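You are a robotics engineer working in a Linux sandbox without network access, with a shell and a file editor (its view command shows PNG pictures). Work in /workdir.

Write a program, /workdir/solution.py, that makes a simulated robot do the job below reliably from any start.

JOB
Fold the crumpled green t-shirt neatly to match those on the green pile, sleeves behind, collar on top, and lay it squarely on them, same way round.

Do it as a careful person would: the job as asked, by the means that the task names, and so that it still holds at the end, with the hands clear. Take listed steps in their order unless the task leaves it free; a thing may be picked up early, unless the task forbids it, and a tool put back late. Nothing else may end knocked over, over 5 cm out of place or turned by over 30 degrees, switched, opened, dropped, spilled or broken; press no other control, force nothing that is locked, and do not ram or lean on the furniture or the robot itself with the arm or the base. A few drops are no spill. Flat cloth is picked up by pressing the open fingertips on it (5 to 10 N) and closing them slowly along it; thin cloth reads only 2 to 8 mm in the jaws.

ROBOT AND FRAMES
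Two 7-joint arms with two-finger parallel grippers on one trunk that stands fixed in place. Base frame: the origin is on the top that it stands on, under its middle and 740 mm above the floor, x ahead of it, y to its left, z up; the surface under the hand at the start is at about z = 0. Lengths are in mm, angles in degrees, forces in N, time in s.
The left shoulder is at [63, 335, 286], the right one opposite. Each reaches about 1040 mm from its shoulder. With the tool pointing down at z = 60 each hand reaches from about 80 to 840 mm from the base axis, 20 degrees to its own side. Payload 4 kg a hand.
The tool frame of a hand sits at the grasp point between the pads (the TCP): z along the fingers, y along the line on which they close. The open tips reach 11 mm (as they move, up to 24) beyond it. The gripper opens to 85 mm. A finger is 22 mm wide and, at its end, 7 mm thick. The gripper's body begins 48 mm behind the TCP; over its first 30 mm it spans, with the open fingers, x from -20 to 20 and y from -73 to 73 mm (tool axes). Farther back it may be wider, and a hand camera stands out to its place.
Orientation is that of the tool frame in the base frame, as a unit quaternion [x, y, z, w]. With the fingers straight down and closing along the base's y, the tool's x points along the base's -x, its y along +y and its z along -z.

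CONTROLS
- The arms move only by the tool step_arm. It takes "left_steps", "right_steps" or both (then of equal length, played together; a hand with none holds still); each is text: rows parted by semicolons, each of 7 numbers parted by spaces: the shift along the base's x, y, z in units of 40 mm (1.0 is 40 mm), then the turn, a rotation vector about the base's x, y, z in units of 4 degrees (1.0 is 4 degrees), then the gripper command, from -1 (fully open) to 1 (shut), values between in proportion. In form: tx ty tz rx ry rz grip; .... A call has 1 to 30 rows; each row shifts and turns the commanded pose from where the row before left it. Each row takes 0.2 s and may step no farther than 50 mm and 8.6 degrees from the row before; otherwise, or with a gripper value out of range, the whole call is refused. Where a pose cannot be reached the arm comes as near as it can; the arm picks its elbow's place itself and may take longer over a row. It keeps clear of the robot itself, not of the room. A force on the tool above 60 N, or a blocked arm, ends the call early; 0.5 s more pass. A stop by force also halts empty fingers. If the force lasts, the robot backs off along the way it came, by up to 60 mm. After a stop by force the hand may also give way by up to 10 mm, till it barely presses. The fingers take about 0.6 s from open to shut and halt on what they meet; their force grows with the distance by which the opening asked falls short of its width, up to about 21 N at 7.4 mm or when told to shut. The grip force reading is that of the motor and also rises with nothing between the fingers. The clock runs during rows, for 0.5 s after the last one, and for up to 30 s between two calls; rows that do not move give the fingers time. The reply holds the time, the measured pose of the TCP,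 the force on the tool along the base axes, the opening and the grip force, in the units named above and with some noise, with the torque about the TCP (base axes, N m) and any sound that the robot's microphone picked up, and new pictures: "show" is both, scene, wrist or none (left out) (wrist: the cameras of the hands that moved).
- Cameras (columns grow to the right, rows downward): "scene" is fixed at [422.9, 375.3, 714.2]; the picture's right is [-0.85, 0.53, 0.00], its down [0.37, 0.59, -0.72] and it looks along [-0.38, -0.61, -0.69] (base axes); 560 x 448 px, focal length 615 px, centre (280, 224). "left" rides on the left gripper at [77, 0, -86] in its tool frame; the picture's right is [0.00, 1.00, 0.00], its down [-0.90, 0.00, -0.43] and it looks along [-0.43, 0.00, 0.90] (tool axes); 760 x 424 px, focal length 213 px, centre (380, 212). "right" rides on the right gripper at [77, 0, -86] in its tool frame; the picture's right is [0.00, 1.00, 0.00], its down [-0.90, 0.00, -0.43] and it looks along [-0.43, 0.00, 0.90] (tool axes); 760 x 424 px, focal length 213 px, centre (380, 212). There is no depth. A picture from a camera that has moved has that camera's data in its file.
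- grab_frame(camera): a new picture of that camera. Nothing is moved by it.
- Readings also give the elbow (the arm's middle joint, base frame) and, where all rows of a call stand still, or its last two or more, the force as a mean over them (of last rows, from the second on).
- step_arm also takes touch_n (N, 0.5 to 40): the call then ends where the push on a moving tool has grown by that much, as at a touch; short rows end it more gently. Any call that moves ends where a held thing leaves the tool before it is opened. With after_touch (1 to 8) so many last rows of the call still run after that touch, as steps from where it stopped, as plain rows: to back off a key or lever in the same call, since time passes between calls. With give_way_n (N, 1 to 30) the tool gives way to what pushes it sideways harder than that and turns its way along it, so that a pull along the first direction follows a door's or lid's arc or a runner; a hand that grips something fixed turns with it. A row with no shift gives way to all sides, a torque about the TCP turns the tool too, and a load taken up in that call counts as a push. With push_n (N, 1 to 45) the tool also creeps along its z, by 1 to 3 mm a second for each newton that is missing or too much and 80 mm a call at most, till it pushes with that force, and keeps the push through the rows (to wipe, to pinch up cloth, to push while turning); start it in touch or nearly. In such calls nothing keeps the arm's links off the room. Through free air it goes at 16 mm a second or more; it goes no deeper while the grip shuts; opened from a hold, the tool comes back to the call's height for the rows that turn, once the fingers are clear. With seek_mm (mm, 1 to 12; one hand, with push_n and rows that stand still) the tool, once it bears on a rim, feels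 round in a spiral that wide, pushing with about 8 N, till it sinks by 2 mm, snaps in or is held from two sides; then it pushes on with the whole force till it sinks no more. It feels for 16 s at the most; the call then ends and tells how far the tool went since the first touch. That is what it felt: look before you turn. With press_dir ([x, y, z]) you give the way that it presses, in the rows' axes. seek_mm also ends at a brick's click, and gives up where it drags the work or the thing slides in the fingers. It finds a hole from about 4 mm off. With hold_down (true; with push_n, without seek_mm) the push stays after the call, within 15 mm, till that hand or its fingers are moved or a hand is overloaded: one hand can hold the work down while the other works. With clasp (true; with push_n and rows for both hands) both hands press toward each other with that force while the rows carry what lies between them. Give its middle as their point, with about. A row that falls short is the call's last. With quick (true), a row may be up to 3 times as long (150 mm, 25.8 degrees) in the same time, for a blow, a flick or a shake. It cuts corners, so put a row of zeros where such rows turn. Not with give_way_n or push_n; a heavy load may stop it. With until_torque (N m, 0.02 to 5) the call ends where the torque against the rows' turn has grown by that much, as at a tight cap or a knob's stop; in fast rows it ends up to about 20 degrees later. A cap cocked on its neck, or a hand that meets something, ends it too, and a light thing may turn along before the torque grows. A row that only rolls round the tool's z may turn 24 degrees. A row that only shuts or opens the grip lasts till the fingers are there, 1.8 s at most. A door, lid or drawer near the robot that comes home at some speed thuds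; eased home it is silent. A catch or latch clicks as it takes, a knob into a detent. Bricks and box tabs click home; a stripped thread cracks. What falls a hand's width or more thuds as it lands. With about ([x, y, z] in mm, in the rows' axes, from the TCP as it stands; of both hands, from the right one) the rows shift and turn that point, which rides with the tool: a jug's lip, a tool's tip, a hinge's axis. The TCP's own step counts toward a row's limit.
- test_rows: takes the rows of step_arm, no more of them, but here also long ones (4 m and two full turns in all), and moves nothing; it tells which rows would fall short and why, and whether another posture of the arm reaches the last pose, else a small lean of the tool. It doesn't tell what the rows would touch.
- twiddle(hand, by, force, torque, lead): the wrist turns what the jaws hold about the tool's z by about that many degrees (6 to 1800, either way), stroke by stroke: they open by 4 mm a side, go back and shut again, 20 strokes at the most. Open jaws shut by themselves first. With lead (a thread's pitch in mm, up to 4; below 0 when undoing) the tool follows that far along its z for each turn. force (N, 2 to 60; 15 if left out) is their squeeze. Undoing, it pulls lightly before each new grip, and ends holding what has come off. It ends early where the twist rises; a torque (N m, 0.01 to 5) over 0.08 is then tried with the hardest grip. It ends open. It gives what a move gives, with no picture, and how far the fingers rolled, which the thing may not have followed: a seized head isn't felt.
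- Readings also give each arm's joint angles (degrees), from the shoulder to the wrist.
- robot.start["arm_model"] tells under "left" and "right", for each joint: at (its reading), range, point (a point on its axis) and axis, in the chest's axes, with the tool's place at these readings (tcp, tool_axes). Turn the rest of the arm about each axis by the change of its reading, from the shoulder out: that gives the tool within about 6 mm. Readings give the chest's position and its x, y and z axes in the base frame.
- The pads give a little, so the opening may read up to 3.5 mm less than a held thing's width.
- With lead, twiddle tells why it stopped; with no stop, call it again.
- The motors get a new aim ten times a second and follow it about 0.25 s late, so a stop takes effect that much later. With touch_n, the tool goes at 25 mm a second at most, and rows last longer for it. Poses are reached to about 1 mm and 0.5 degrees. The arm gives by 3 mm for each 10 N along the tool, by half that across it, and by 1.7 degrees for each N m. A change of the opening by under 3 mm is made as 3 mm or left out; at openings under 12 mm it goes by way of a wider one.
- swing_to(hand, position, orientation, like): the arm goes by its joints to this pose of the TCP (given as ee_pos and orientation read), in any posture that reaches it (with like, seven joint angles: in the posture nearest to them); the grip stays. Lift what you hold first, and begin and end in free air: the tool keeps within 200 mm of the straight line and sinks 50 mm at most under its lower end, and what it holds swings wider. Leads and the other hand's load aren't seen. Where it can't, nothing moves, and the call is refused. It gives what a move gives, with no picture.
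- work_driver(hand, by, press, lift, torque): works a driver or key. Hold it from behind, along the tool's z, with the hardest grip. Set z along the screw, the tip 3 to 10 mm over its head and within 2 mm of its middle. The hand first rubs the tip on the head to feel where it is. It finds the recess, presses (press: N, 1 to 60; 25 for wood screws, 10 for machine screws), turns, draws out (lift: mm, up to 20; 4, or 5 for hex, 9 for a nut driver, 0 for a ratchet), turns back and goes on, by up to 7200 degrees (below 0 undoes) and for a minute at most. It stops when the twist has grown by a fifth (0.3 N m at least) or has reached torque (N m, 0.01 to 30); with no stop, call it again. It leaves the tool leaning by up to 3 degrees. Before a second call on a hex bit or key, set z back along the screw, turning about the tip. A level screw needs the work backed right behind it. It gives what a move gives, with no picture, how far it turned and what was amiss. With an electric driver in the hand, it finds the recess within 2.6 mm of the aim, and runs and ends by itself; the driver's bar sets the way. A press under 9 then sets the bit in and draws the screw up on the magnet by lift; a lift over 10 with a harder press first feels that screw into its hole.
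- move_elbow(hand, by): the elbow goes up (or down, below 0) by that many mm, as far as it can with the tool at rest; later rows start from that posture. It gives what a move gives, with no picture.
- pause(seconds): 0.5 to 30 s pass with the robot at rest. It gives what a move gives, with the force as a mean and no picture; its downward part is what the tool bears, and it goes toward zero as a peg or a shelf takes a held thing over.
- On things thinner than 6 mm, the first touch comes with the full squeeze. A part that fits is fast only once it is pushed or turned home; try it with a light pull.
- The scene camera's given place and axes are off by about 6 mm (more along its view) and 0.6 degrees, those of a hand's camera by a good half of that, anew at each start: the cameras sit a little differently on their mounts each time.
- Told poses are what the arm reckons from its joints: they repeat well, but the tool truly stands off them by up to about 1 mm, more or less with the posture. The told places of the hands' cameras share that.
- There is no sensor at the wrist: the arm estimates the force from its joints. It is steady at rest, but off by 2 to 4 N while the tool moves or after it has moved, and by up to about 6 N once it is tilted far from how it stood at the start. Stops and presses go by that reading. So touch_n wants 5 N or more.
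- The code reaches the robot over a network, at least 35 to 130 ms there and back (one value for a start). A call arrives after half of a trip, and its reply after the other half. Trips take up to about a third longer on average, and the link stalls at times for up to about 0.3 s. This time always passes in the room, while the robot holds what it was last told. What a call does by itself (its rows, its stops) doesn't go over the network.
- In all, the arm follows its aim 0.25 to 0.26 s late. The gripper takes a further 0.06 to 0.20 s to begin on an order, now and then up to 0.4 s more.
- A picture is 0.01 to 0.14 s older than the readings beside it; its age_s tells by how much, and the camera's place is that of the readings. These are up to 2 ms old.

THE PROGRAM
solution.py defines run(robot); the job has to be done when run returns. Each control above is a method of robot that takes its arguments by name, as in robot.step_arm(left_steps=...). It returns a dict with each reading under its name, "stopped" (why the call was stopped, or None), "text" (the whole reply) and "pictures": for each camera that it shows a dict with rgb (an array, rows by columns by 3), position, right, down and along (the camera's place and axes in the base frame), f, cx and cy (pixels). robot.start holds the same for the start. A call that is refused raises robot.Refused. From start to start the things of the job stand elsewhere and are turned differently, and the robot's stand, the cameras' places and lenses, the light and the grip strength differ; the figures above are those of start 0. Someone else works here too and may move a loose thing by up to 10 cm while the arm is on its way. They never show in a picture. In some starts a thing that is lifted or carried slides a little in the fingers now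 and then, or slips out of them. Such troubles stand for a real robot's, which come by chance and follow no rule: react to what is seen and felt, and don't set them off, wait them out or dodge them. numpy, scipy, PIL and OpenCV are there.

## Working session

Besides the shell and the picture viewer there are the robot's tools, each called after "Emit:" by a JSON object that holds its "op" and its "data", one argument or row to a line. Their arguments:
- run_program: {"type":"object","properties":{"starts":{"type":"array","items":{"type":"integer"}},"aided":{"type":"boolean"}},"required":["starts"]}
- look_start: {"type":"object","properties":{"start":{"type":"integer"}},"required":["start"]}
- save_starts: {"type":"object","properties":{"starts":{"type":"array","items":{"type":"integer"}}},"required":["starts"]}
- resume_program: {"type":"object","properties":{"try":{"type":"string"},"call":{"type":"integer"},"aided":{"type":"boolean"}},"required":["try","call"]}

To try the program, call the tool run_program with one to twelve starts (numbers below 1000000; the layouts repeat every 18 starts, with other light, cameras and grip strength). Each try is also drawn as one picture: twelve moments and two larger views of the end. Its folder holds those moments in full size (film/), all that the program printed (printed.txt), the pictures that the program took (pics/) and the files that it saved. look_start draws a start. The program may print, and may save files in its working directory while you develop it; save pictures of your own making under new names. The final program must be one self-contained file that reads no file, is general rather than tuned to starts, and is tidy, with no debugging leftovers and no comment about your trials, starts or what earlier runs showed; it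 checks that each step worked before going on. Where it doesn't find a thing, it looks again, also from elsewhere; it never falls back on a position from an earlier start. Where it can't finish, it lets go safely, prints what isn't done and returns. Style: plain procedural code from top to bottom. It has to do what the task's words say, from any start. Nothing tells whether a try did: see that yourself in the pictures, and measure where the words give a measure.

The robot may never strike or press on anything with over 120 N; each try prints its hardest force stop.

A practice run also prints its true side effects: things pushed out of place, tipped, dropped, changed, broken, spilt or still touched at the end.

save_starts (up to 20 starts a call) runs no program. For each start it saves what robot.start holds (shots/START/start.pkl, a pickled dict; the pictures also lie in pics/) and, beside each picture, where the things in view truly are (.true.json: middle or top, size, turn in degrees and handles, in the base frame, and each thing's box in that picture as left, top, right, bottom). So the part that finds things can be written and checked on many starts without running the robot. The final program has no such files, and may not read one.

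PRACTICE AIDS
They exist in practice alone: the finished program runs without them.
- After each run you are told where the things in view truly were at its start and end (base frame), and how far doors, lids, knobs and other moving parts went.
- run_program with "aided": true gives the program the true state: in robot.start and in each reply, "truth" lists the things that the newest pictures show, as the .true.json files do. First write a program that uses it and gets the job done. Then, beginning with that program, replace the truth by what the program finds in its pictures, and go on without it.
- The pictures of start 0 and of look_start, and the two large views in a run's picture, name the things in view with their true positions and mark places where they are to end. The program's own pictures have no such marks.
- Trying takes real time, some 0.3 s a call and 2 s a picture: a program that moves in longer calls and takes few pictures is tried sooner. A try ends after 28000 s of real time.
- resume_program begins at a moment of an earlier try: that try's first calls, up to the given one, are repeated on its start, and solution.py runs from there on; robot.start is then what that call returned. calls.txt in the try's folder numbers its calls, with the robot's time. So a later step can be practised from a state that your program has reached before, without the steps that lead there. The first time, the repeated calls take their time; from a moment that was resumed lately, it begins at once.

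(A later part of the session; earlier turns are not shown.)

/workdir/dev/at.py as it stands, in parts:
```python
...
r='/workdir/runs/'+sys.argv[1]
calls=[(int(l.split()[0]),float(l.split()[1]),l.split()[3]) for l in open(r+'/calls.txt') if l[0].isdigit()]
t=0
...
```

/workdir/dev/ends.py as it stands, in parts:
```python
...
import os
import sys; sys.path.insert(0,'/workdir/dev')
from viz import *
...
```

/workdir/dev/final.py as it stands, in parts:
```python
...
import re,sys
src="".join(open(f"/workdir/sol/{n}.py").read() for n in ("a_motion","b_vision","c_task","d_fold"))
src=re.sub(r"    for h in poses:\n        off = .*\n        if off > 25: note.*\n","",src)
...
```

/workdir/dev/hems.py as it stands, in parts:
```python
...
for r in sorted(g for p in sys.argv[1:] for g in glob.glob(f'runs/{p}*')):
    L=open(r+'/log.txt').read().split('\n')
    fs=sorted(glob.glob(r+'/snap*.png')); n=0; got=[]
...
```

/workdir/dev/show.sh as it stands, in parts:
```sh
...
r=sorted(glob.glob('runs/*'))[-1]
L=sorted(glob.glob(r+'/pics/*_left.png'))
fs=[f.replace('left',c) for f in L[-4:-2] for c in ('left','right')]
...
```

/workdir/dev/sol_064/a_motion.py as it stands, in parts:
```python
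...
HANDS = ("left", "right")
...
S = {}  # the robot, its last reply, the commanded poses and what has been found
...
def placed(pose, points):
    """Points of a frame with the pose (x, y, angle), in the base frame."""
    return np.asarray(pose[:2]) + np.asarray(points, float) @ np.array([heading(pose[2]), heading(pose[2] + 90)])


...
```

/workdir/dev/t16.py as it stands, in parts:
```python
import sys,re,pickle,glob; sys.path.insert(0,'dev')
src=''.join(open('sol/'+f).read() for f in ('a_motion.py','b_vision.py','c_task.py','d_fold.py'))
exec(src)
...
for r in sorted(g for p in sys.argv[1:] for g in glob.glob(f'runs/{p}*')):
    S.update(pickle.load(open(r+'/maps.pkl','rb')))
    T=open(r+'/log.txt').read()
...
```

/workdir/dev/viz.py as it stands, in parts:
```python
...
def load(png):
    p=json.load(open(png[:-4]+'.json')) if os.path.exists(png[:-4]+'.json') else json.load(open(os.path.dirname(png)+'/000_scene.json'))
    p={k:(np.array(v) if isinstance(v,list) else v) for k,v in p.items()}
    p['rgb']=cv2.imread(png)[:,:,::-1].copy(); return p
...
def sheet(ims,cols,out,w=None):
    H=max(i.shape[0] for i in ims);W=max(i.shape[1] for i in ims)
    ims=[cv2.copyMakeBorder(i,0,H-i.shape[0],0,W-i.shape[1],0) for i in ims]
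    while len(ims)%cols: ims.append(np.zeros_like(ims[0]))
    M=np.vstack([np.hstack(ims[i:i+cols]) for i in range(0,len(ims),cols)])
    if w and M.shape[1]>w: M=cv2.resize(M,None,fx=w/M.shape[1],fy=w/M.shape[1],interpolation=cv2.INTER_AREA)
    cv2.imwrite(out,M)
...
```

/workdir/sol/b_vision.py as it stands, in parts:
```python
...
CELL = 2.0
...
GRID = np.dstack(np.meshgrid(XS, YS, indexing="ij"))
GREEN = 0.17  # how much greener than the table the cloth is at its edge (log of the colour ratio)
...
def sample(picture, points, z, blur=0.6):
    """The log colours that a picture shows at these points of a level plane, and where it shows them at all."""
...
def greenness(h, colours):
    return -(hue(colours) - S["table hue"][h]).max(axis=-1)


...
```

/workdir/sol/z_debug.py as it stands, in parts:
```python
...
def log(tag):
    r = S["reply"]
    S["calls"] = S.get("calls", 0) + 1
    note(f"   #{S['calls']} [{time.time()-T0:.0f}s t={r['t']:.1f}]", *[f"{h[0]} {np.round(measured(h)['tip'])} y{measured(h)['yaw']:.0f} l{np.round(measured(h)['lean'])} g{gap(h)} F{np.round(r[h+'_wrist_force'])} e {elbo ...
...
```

View /workdir/v/a.png

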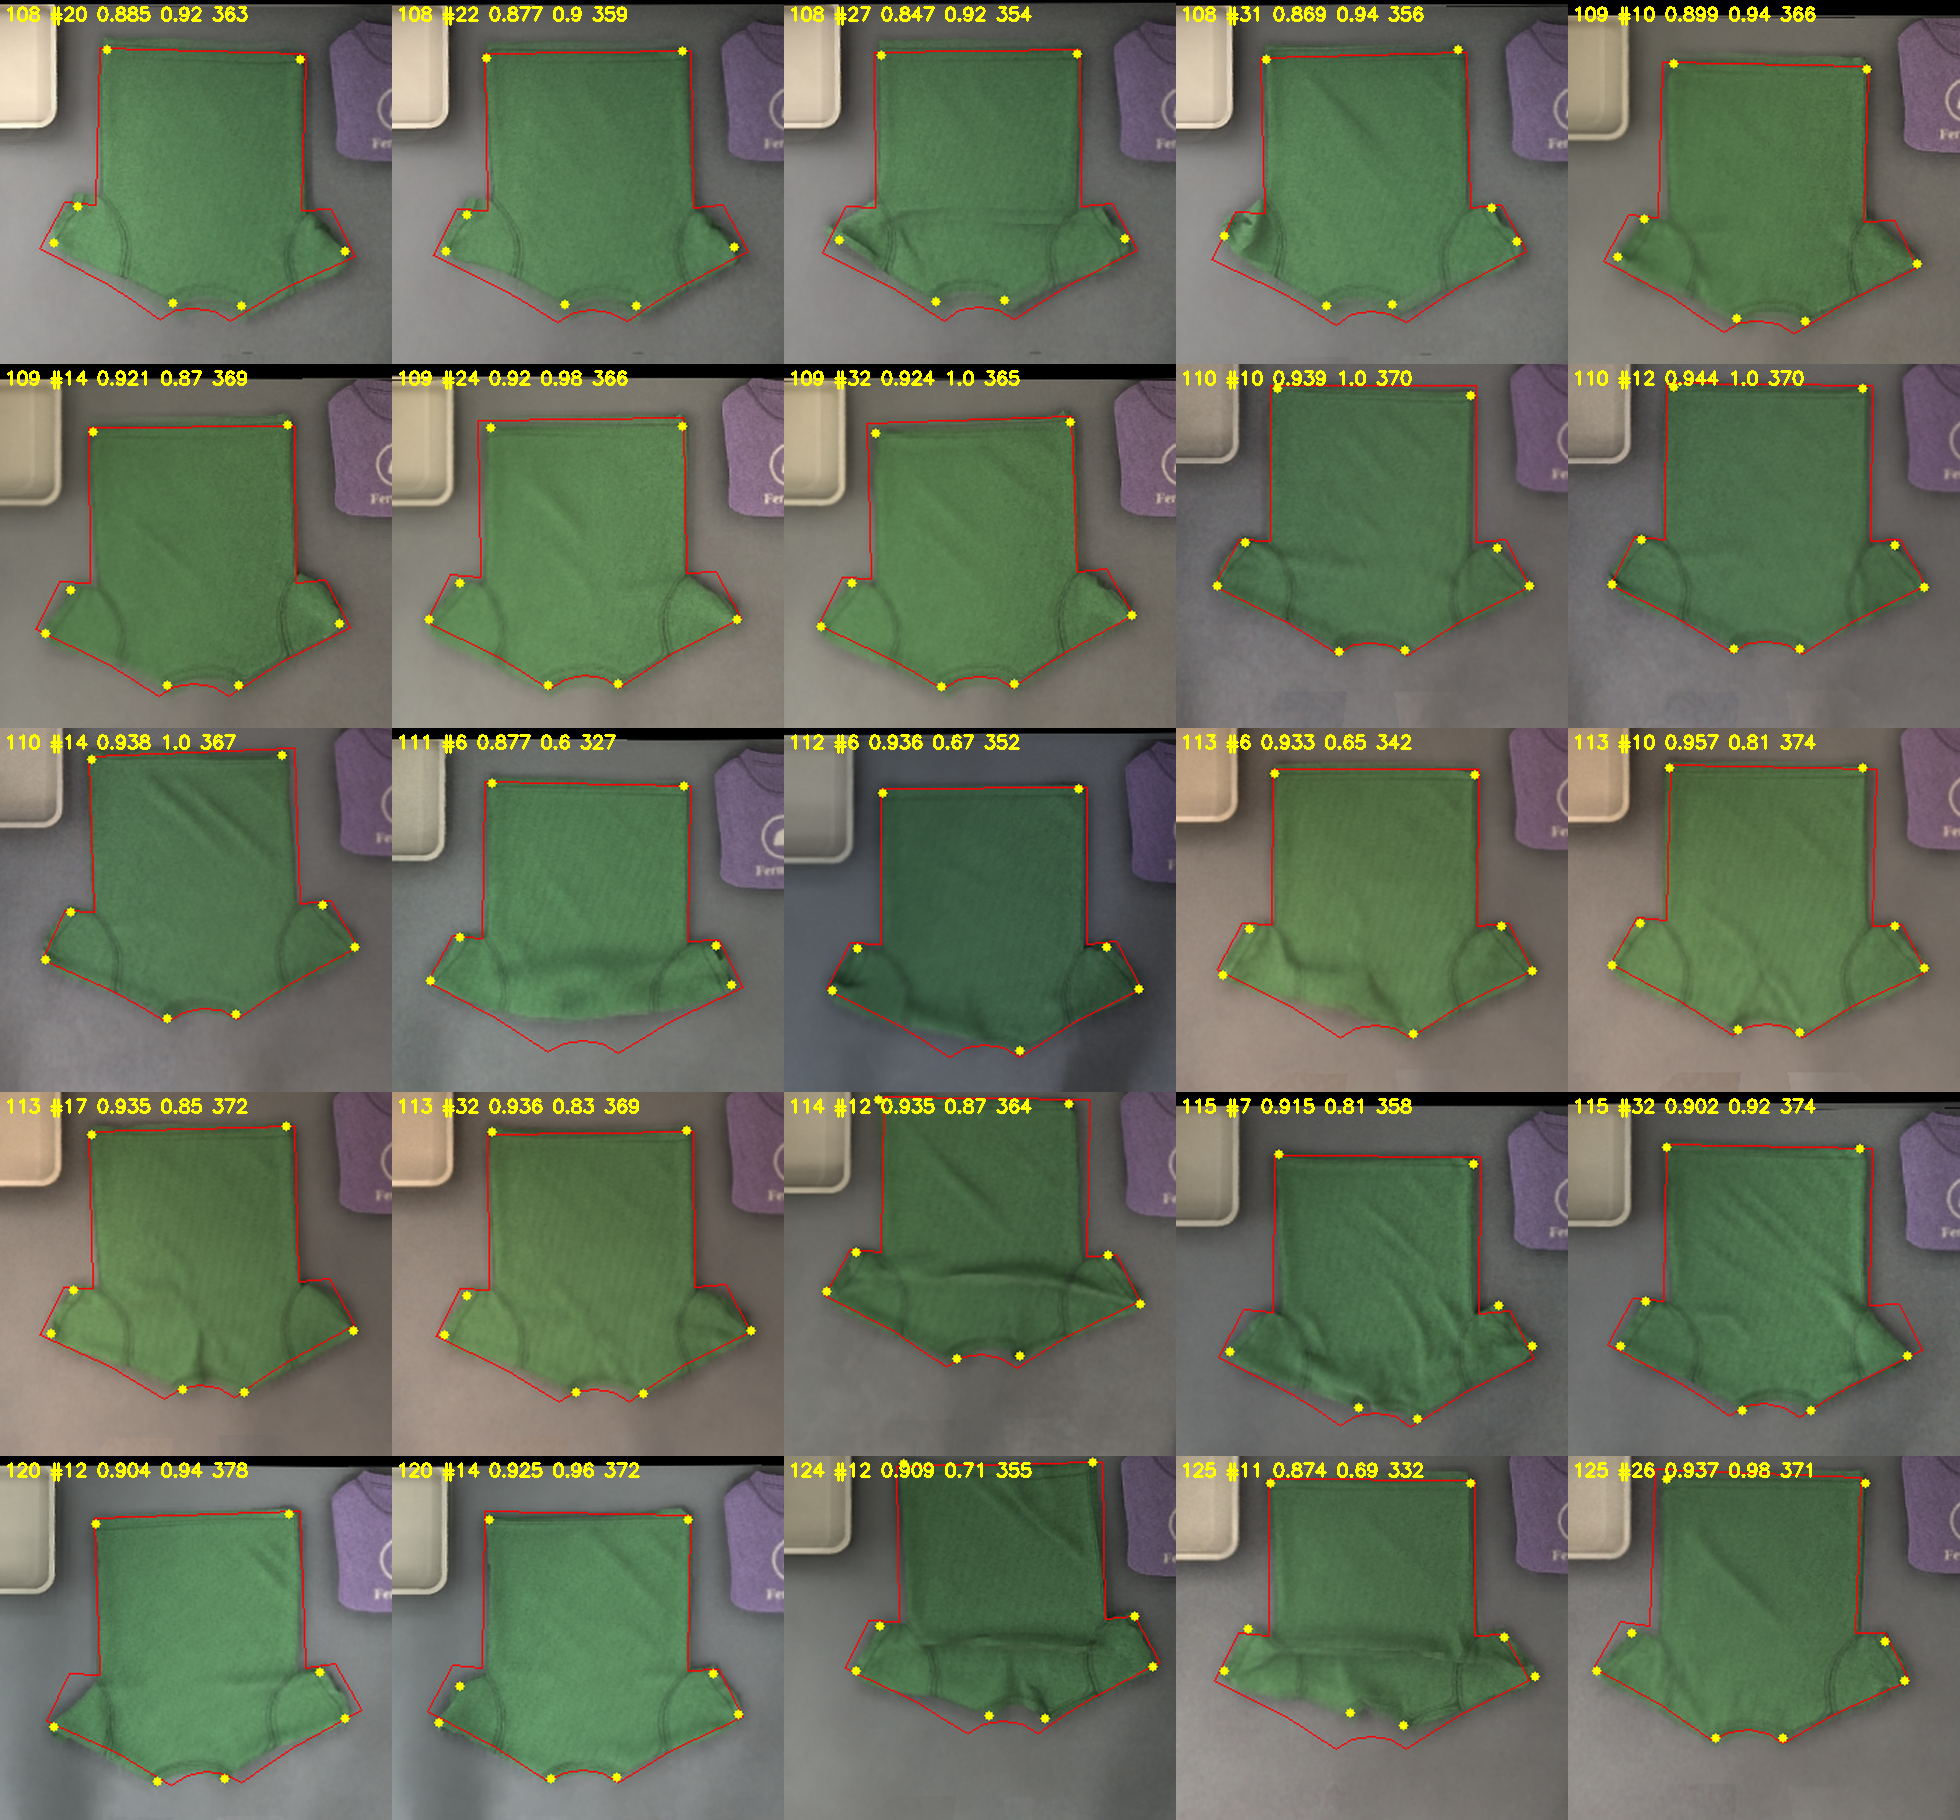

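```bash
cd /workdir; cat > dev/seg.py <<'E'
import sys,re,pickle,glob; sys.path.insert(0,'/workdir/dev')
from viz import load, sheet
src=''.join(open('/workdir/sol/'+f).read() for f in ('a_motion.py','b_vision.py','c_task.py','d_fold.py'))
exec(src)
def note(*a): pass
np.set_printoptions(precision=2,suppress=True,linewidth=200)
def looks(r):
    """(snap no, log line, views, truth) for every look of a run"""
    S.update(pickle.load(open(r+'/maps.pkl','rb')))
    calls=[l.split() for l in open(r+'/calls.txt') if l.split() and l.split()[0].isdigit()]
    pics=sorted({int(f.split('/')[-1].split('_')[0]) for f in glob.glob(r+'/pics/*_left.png')})
    times={int(c[0]):float(c[1]) for c in calls}
    out=[];n=0;tr=None;t=None;last=None
    for l in open(r+'/log.txt'):
        m=re.match(r'   #\d+ \[\d+s t=([\d.]+)',l)
        if m: last=float(m.group(1))
        if l.startswith('   truth'): tr=l; t=last
        if l.startswith(('pile ','SPREAD','CHECK','INSPECT')):
            n+=1
            if l.startswith(('SPREAD','CHECK')):
                k=min(pics,key=lambda k:abs(times.get(k,1e9)-t))
                out.append((n,l,k,np.array(eval(tr[9:tr.index('neck')])),np.array(eval(tr[tr.index('neck')+4:tr.index('open')]))))
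    return out
def views_of(r,k): return [(h,load(f'{r}/pics/{k:03d}_{h}.png')) for h in HANDS]
E
cat > dev/t17.py <<'E'
from seg import *
ims=[]
for r,n in (('runs/066_start108',22),('runs/066_start109',24),('runs/066_start110',12),('runs/064_start47',10)):
    _,l,k,tr,neck=[x for x in looks(r) if x[0]==n][0]
    V=views_of(r,k); c=placed(S["spot"],(195,0)); i,j=((c-GRID[0,0])/CELL).astype(int)
    for h,p in V:
        col,ok=sample(p,GRID,4); g=greenness(h,col)
        print(r,h,'cloth',np.percentile(g[i-40:i+40,j-40:j+40],[10,50,90]),'table hue',S["table hue"][h])
        im=np.clip((np.exp(col)-4)*1.2,0,255).astype(np.uint8)[:,:,::-1].copy()
        gi=cv2.applyColorMap(np.clip((g+0.1)*400,0,255).astype(np.uint8),cv2.COLORMAP_JET)
        for a in (im,gi):
            a=cv2.resize(a[i-115:i+115,j-125:j+125],None,fx=2,fy=2,interpolation=cv2.INTER_CUBIC)
            m=cv2.resize(g[i-115:i+115,j-125:j+125],None,fx=2,fy=2)>GREEN
            a[m&~ndi.binary_erosion(m)]=(255,255,255) if a is not im else (0,0,255)
            for t in list(tr)+[neck]: cv2.circle(a,(int(t[1]-GRID[i-115,j-125,1]),int(t[0]-GRID[i-115,j-125,0])),2,(255,0,255),-1)
            ims.append(a[::-1,::-1])
sheet(ims,4,'v/a.png',2000)
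E
python3 dev/t17.py
```

```text
runs/066_start108 left cloth [0.35 0.36 0.36] table hue [ 0.02 -0.02]
runs/066_start108 right cloth [0.33 0.34 0.35] table hue [-0.02 -0.04]
runs/066_start109 left cloth [0.35 0.36 0.37] table hue [ 0.03 -0.08]
runs/066_start109 right cloth [0.33 0.34 0.36] table hue [ 0.05 -0.08]
runs/066_start110 left cloth [0.34 0.35 0.37] table hue [0.02 0.02]
runs/066_start110 right cloth [0.34 0.35 0.35] table hue [ 0.05 -0.03]
runs/064_start47 left cloth [0.35 0.36 0.36] table hue [-0.02 -0.04]
runs/064_start47 right cloth [0.33 0.34 0.35] table hue [-0.02 -0.03]
```

View /workdir/v/a.png

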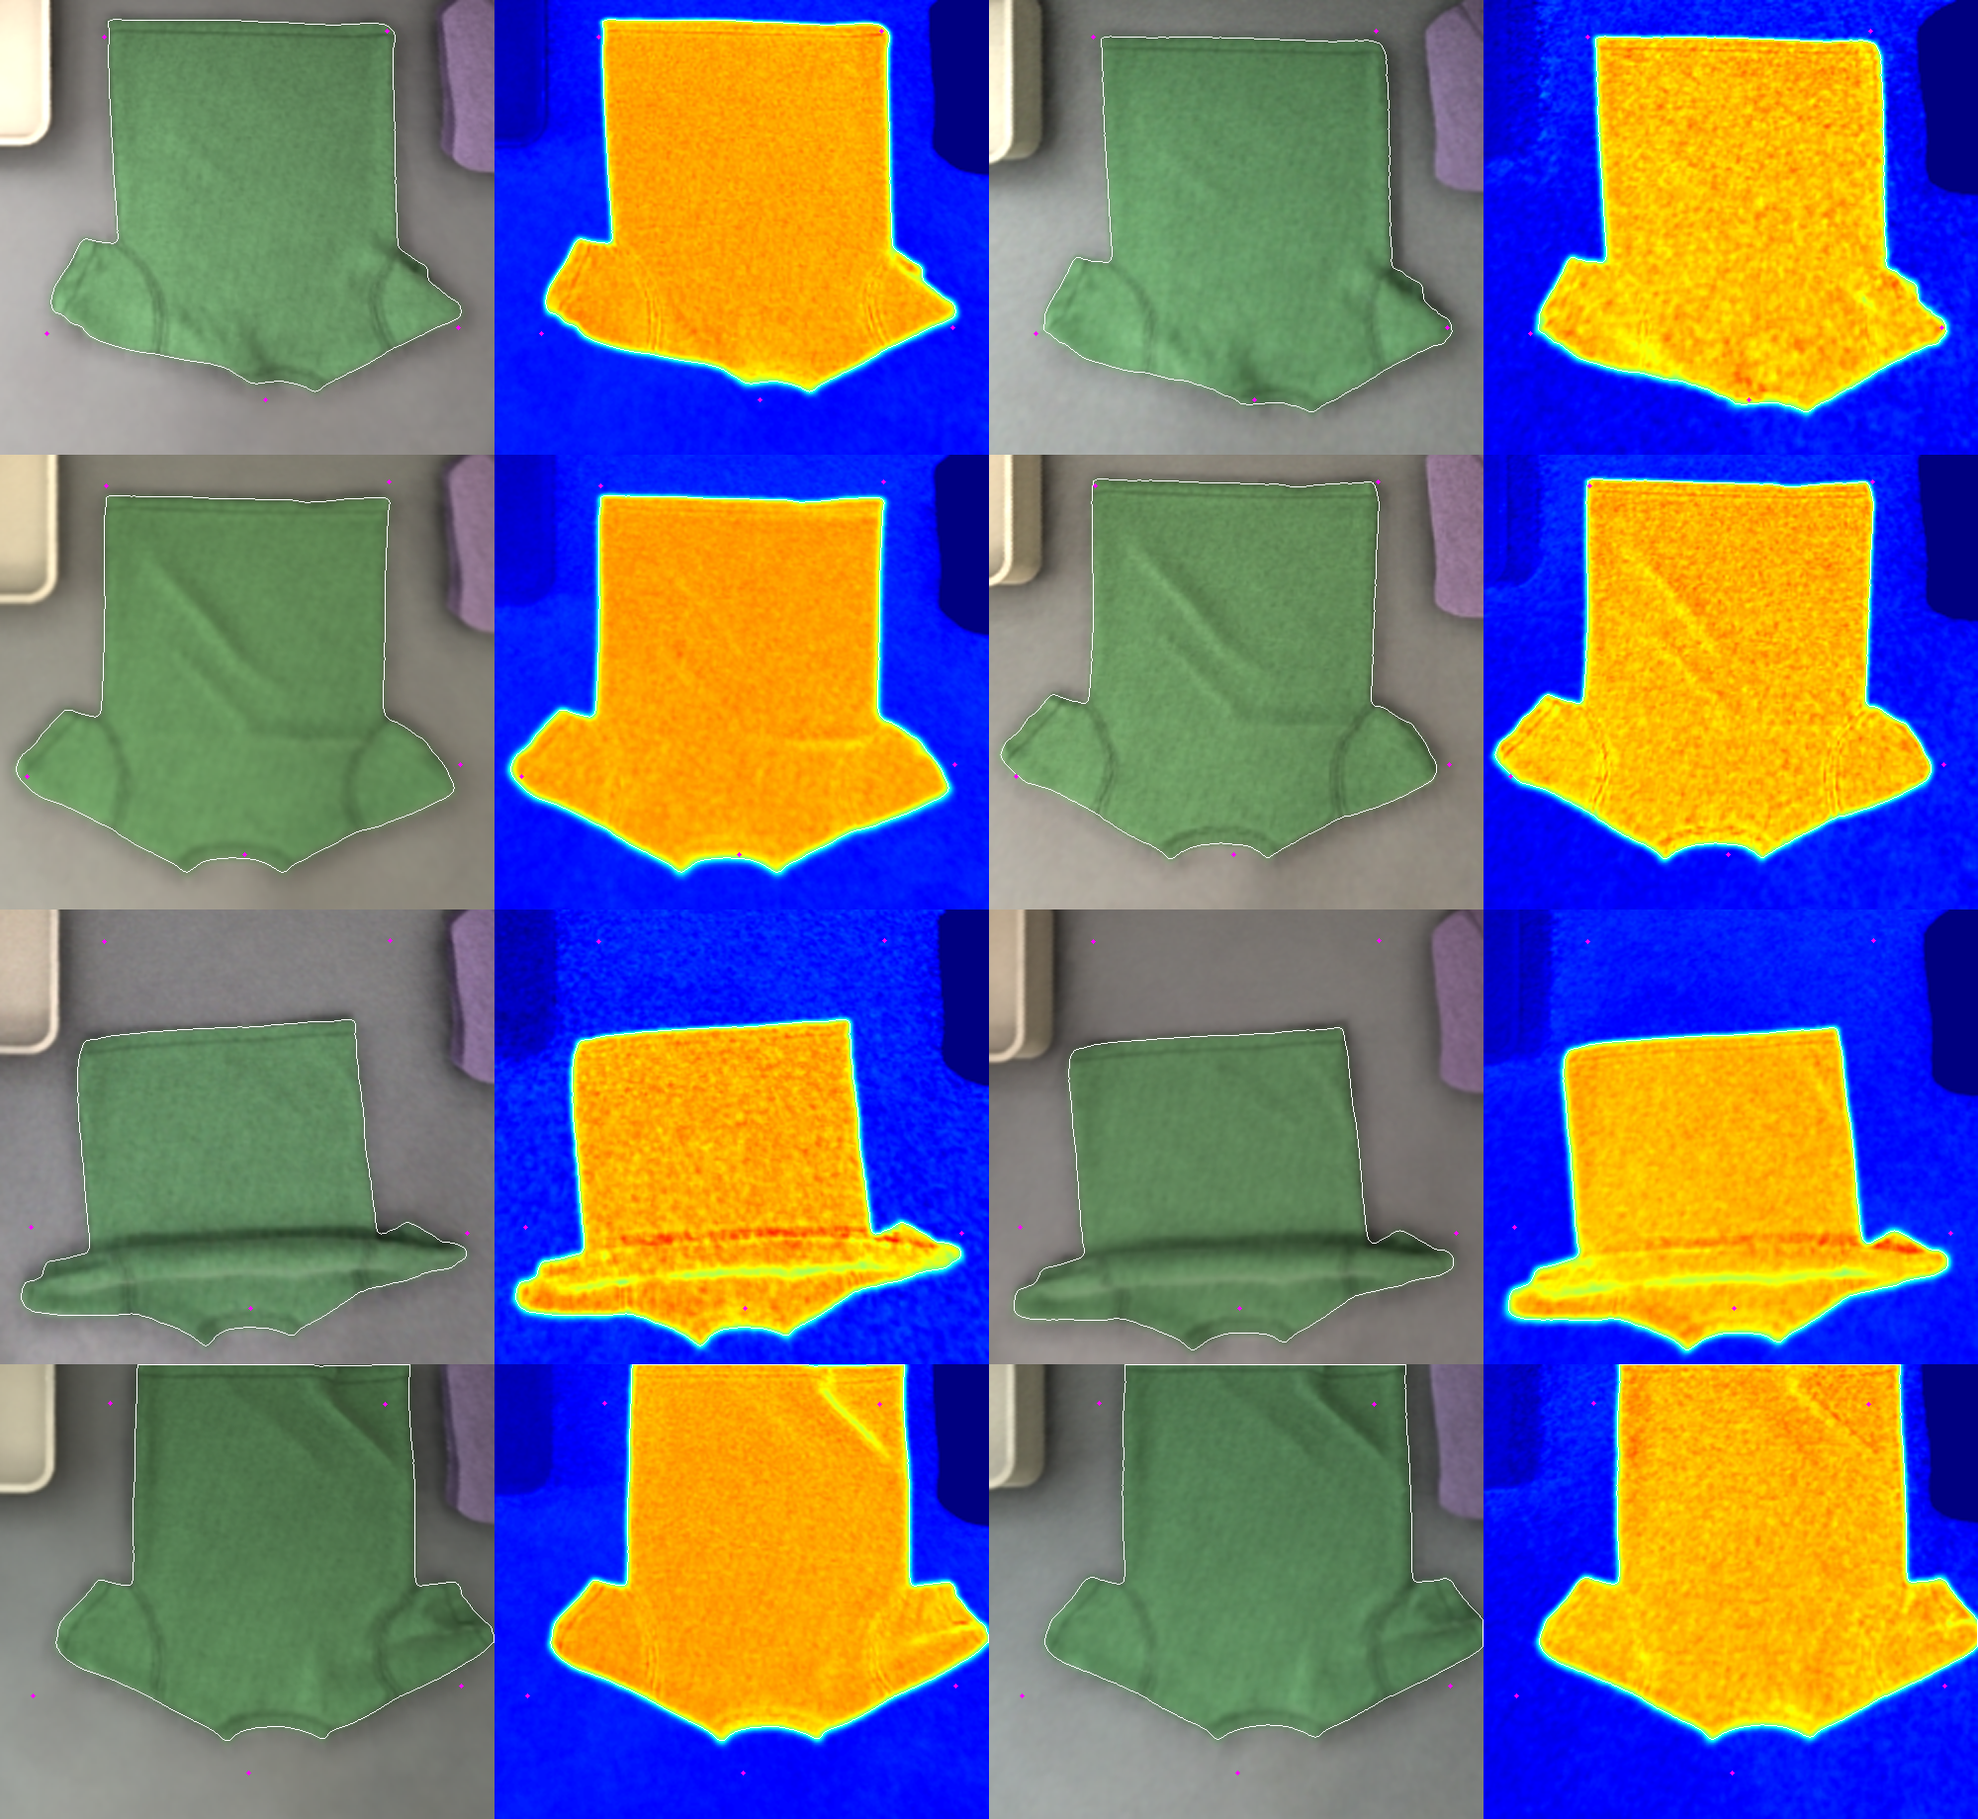

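```bash
cd /workdir; ls; wc -l sol/*; ls dev; ls runs | tail -15
```

```text
cache
dev
pics
runs
shots
sol
solution.py
start0
v
  422 sol/a_motion.py
  342 sol/b_vision.py
  451 sol/c_task.py
  267 sol/d_fold.py
   85 sol/z_debug.py
 1567 total
at.py
base.py
e1.py
e10.py
e11.py
e12.py
e13.py
e14.py
e15.py
e16.py
e2.py
e3.py
e4.py
e5.py
e6.py
e7.py
e8.py
e9.py
end.py
ends.py
f1.py
f2.py
f3.py
f4.py
f5.py
f6.py
f7.py
f8.py
fake.py
final.py
g1.py
gaps.py
h1.py
h2.py
hems.py
ik0.py
last.py
lg.sh
mk.sh
raw.py
res.sh
seg.py
show.py
show.sh
snaps.py
sol_042
sol_064
sub.py
sum.py
t1.py
t10.py
t11.py
t12.py
t13.py
t14.py
t15.py
t16.py
t17.py
t2.py
t3.py
t4.py
t5.py
t6.py
t7.py
t8.py
t9.py
viz.py
x_grip.py
x_half.py
x_probe.py
x_smooth.py
x_stack.py
xg.sh
xs.sh
064_start51
064_start53
065_start37
066_start108
066_start109
066_start110
066_start111
066_start112
066_start113
066_start114
066_start115
066_start120
066_start123
066_start124
066_start125
```

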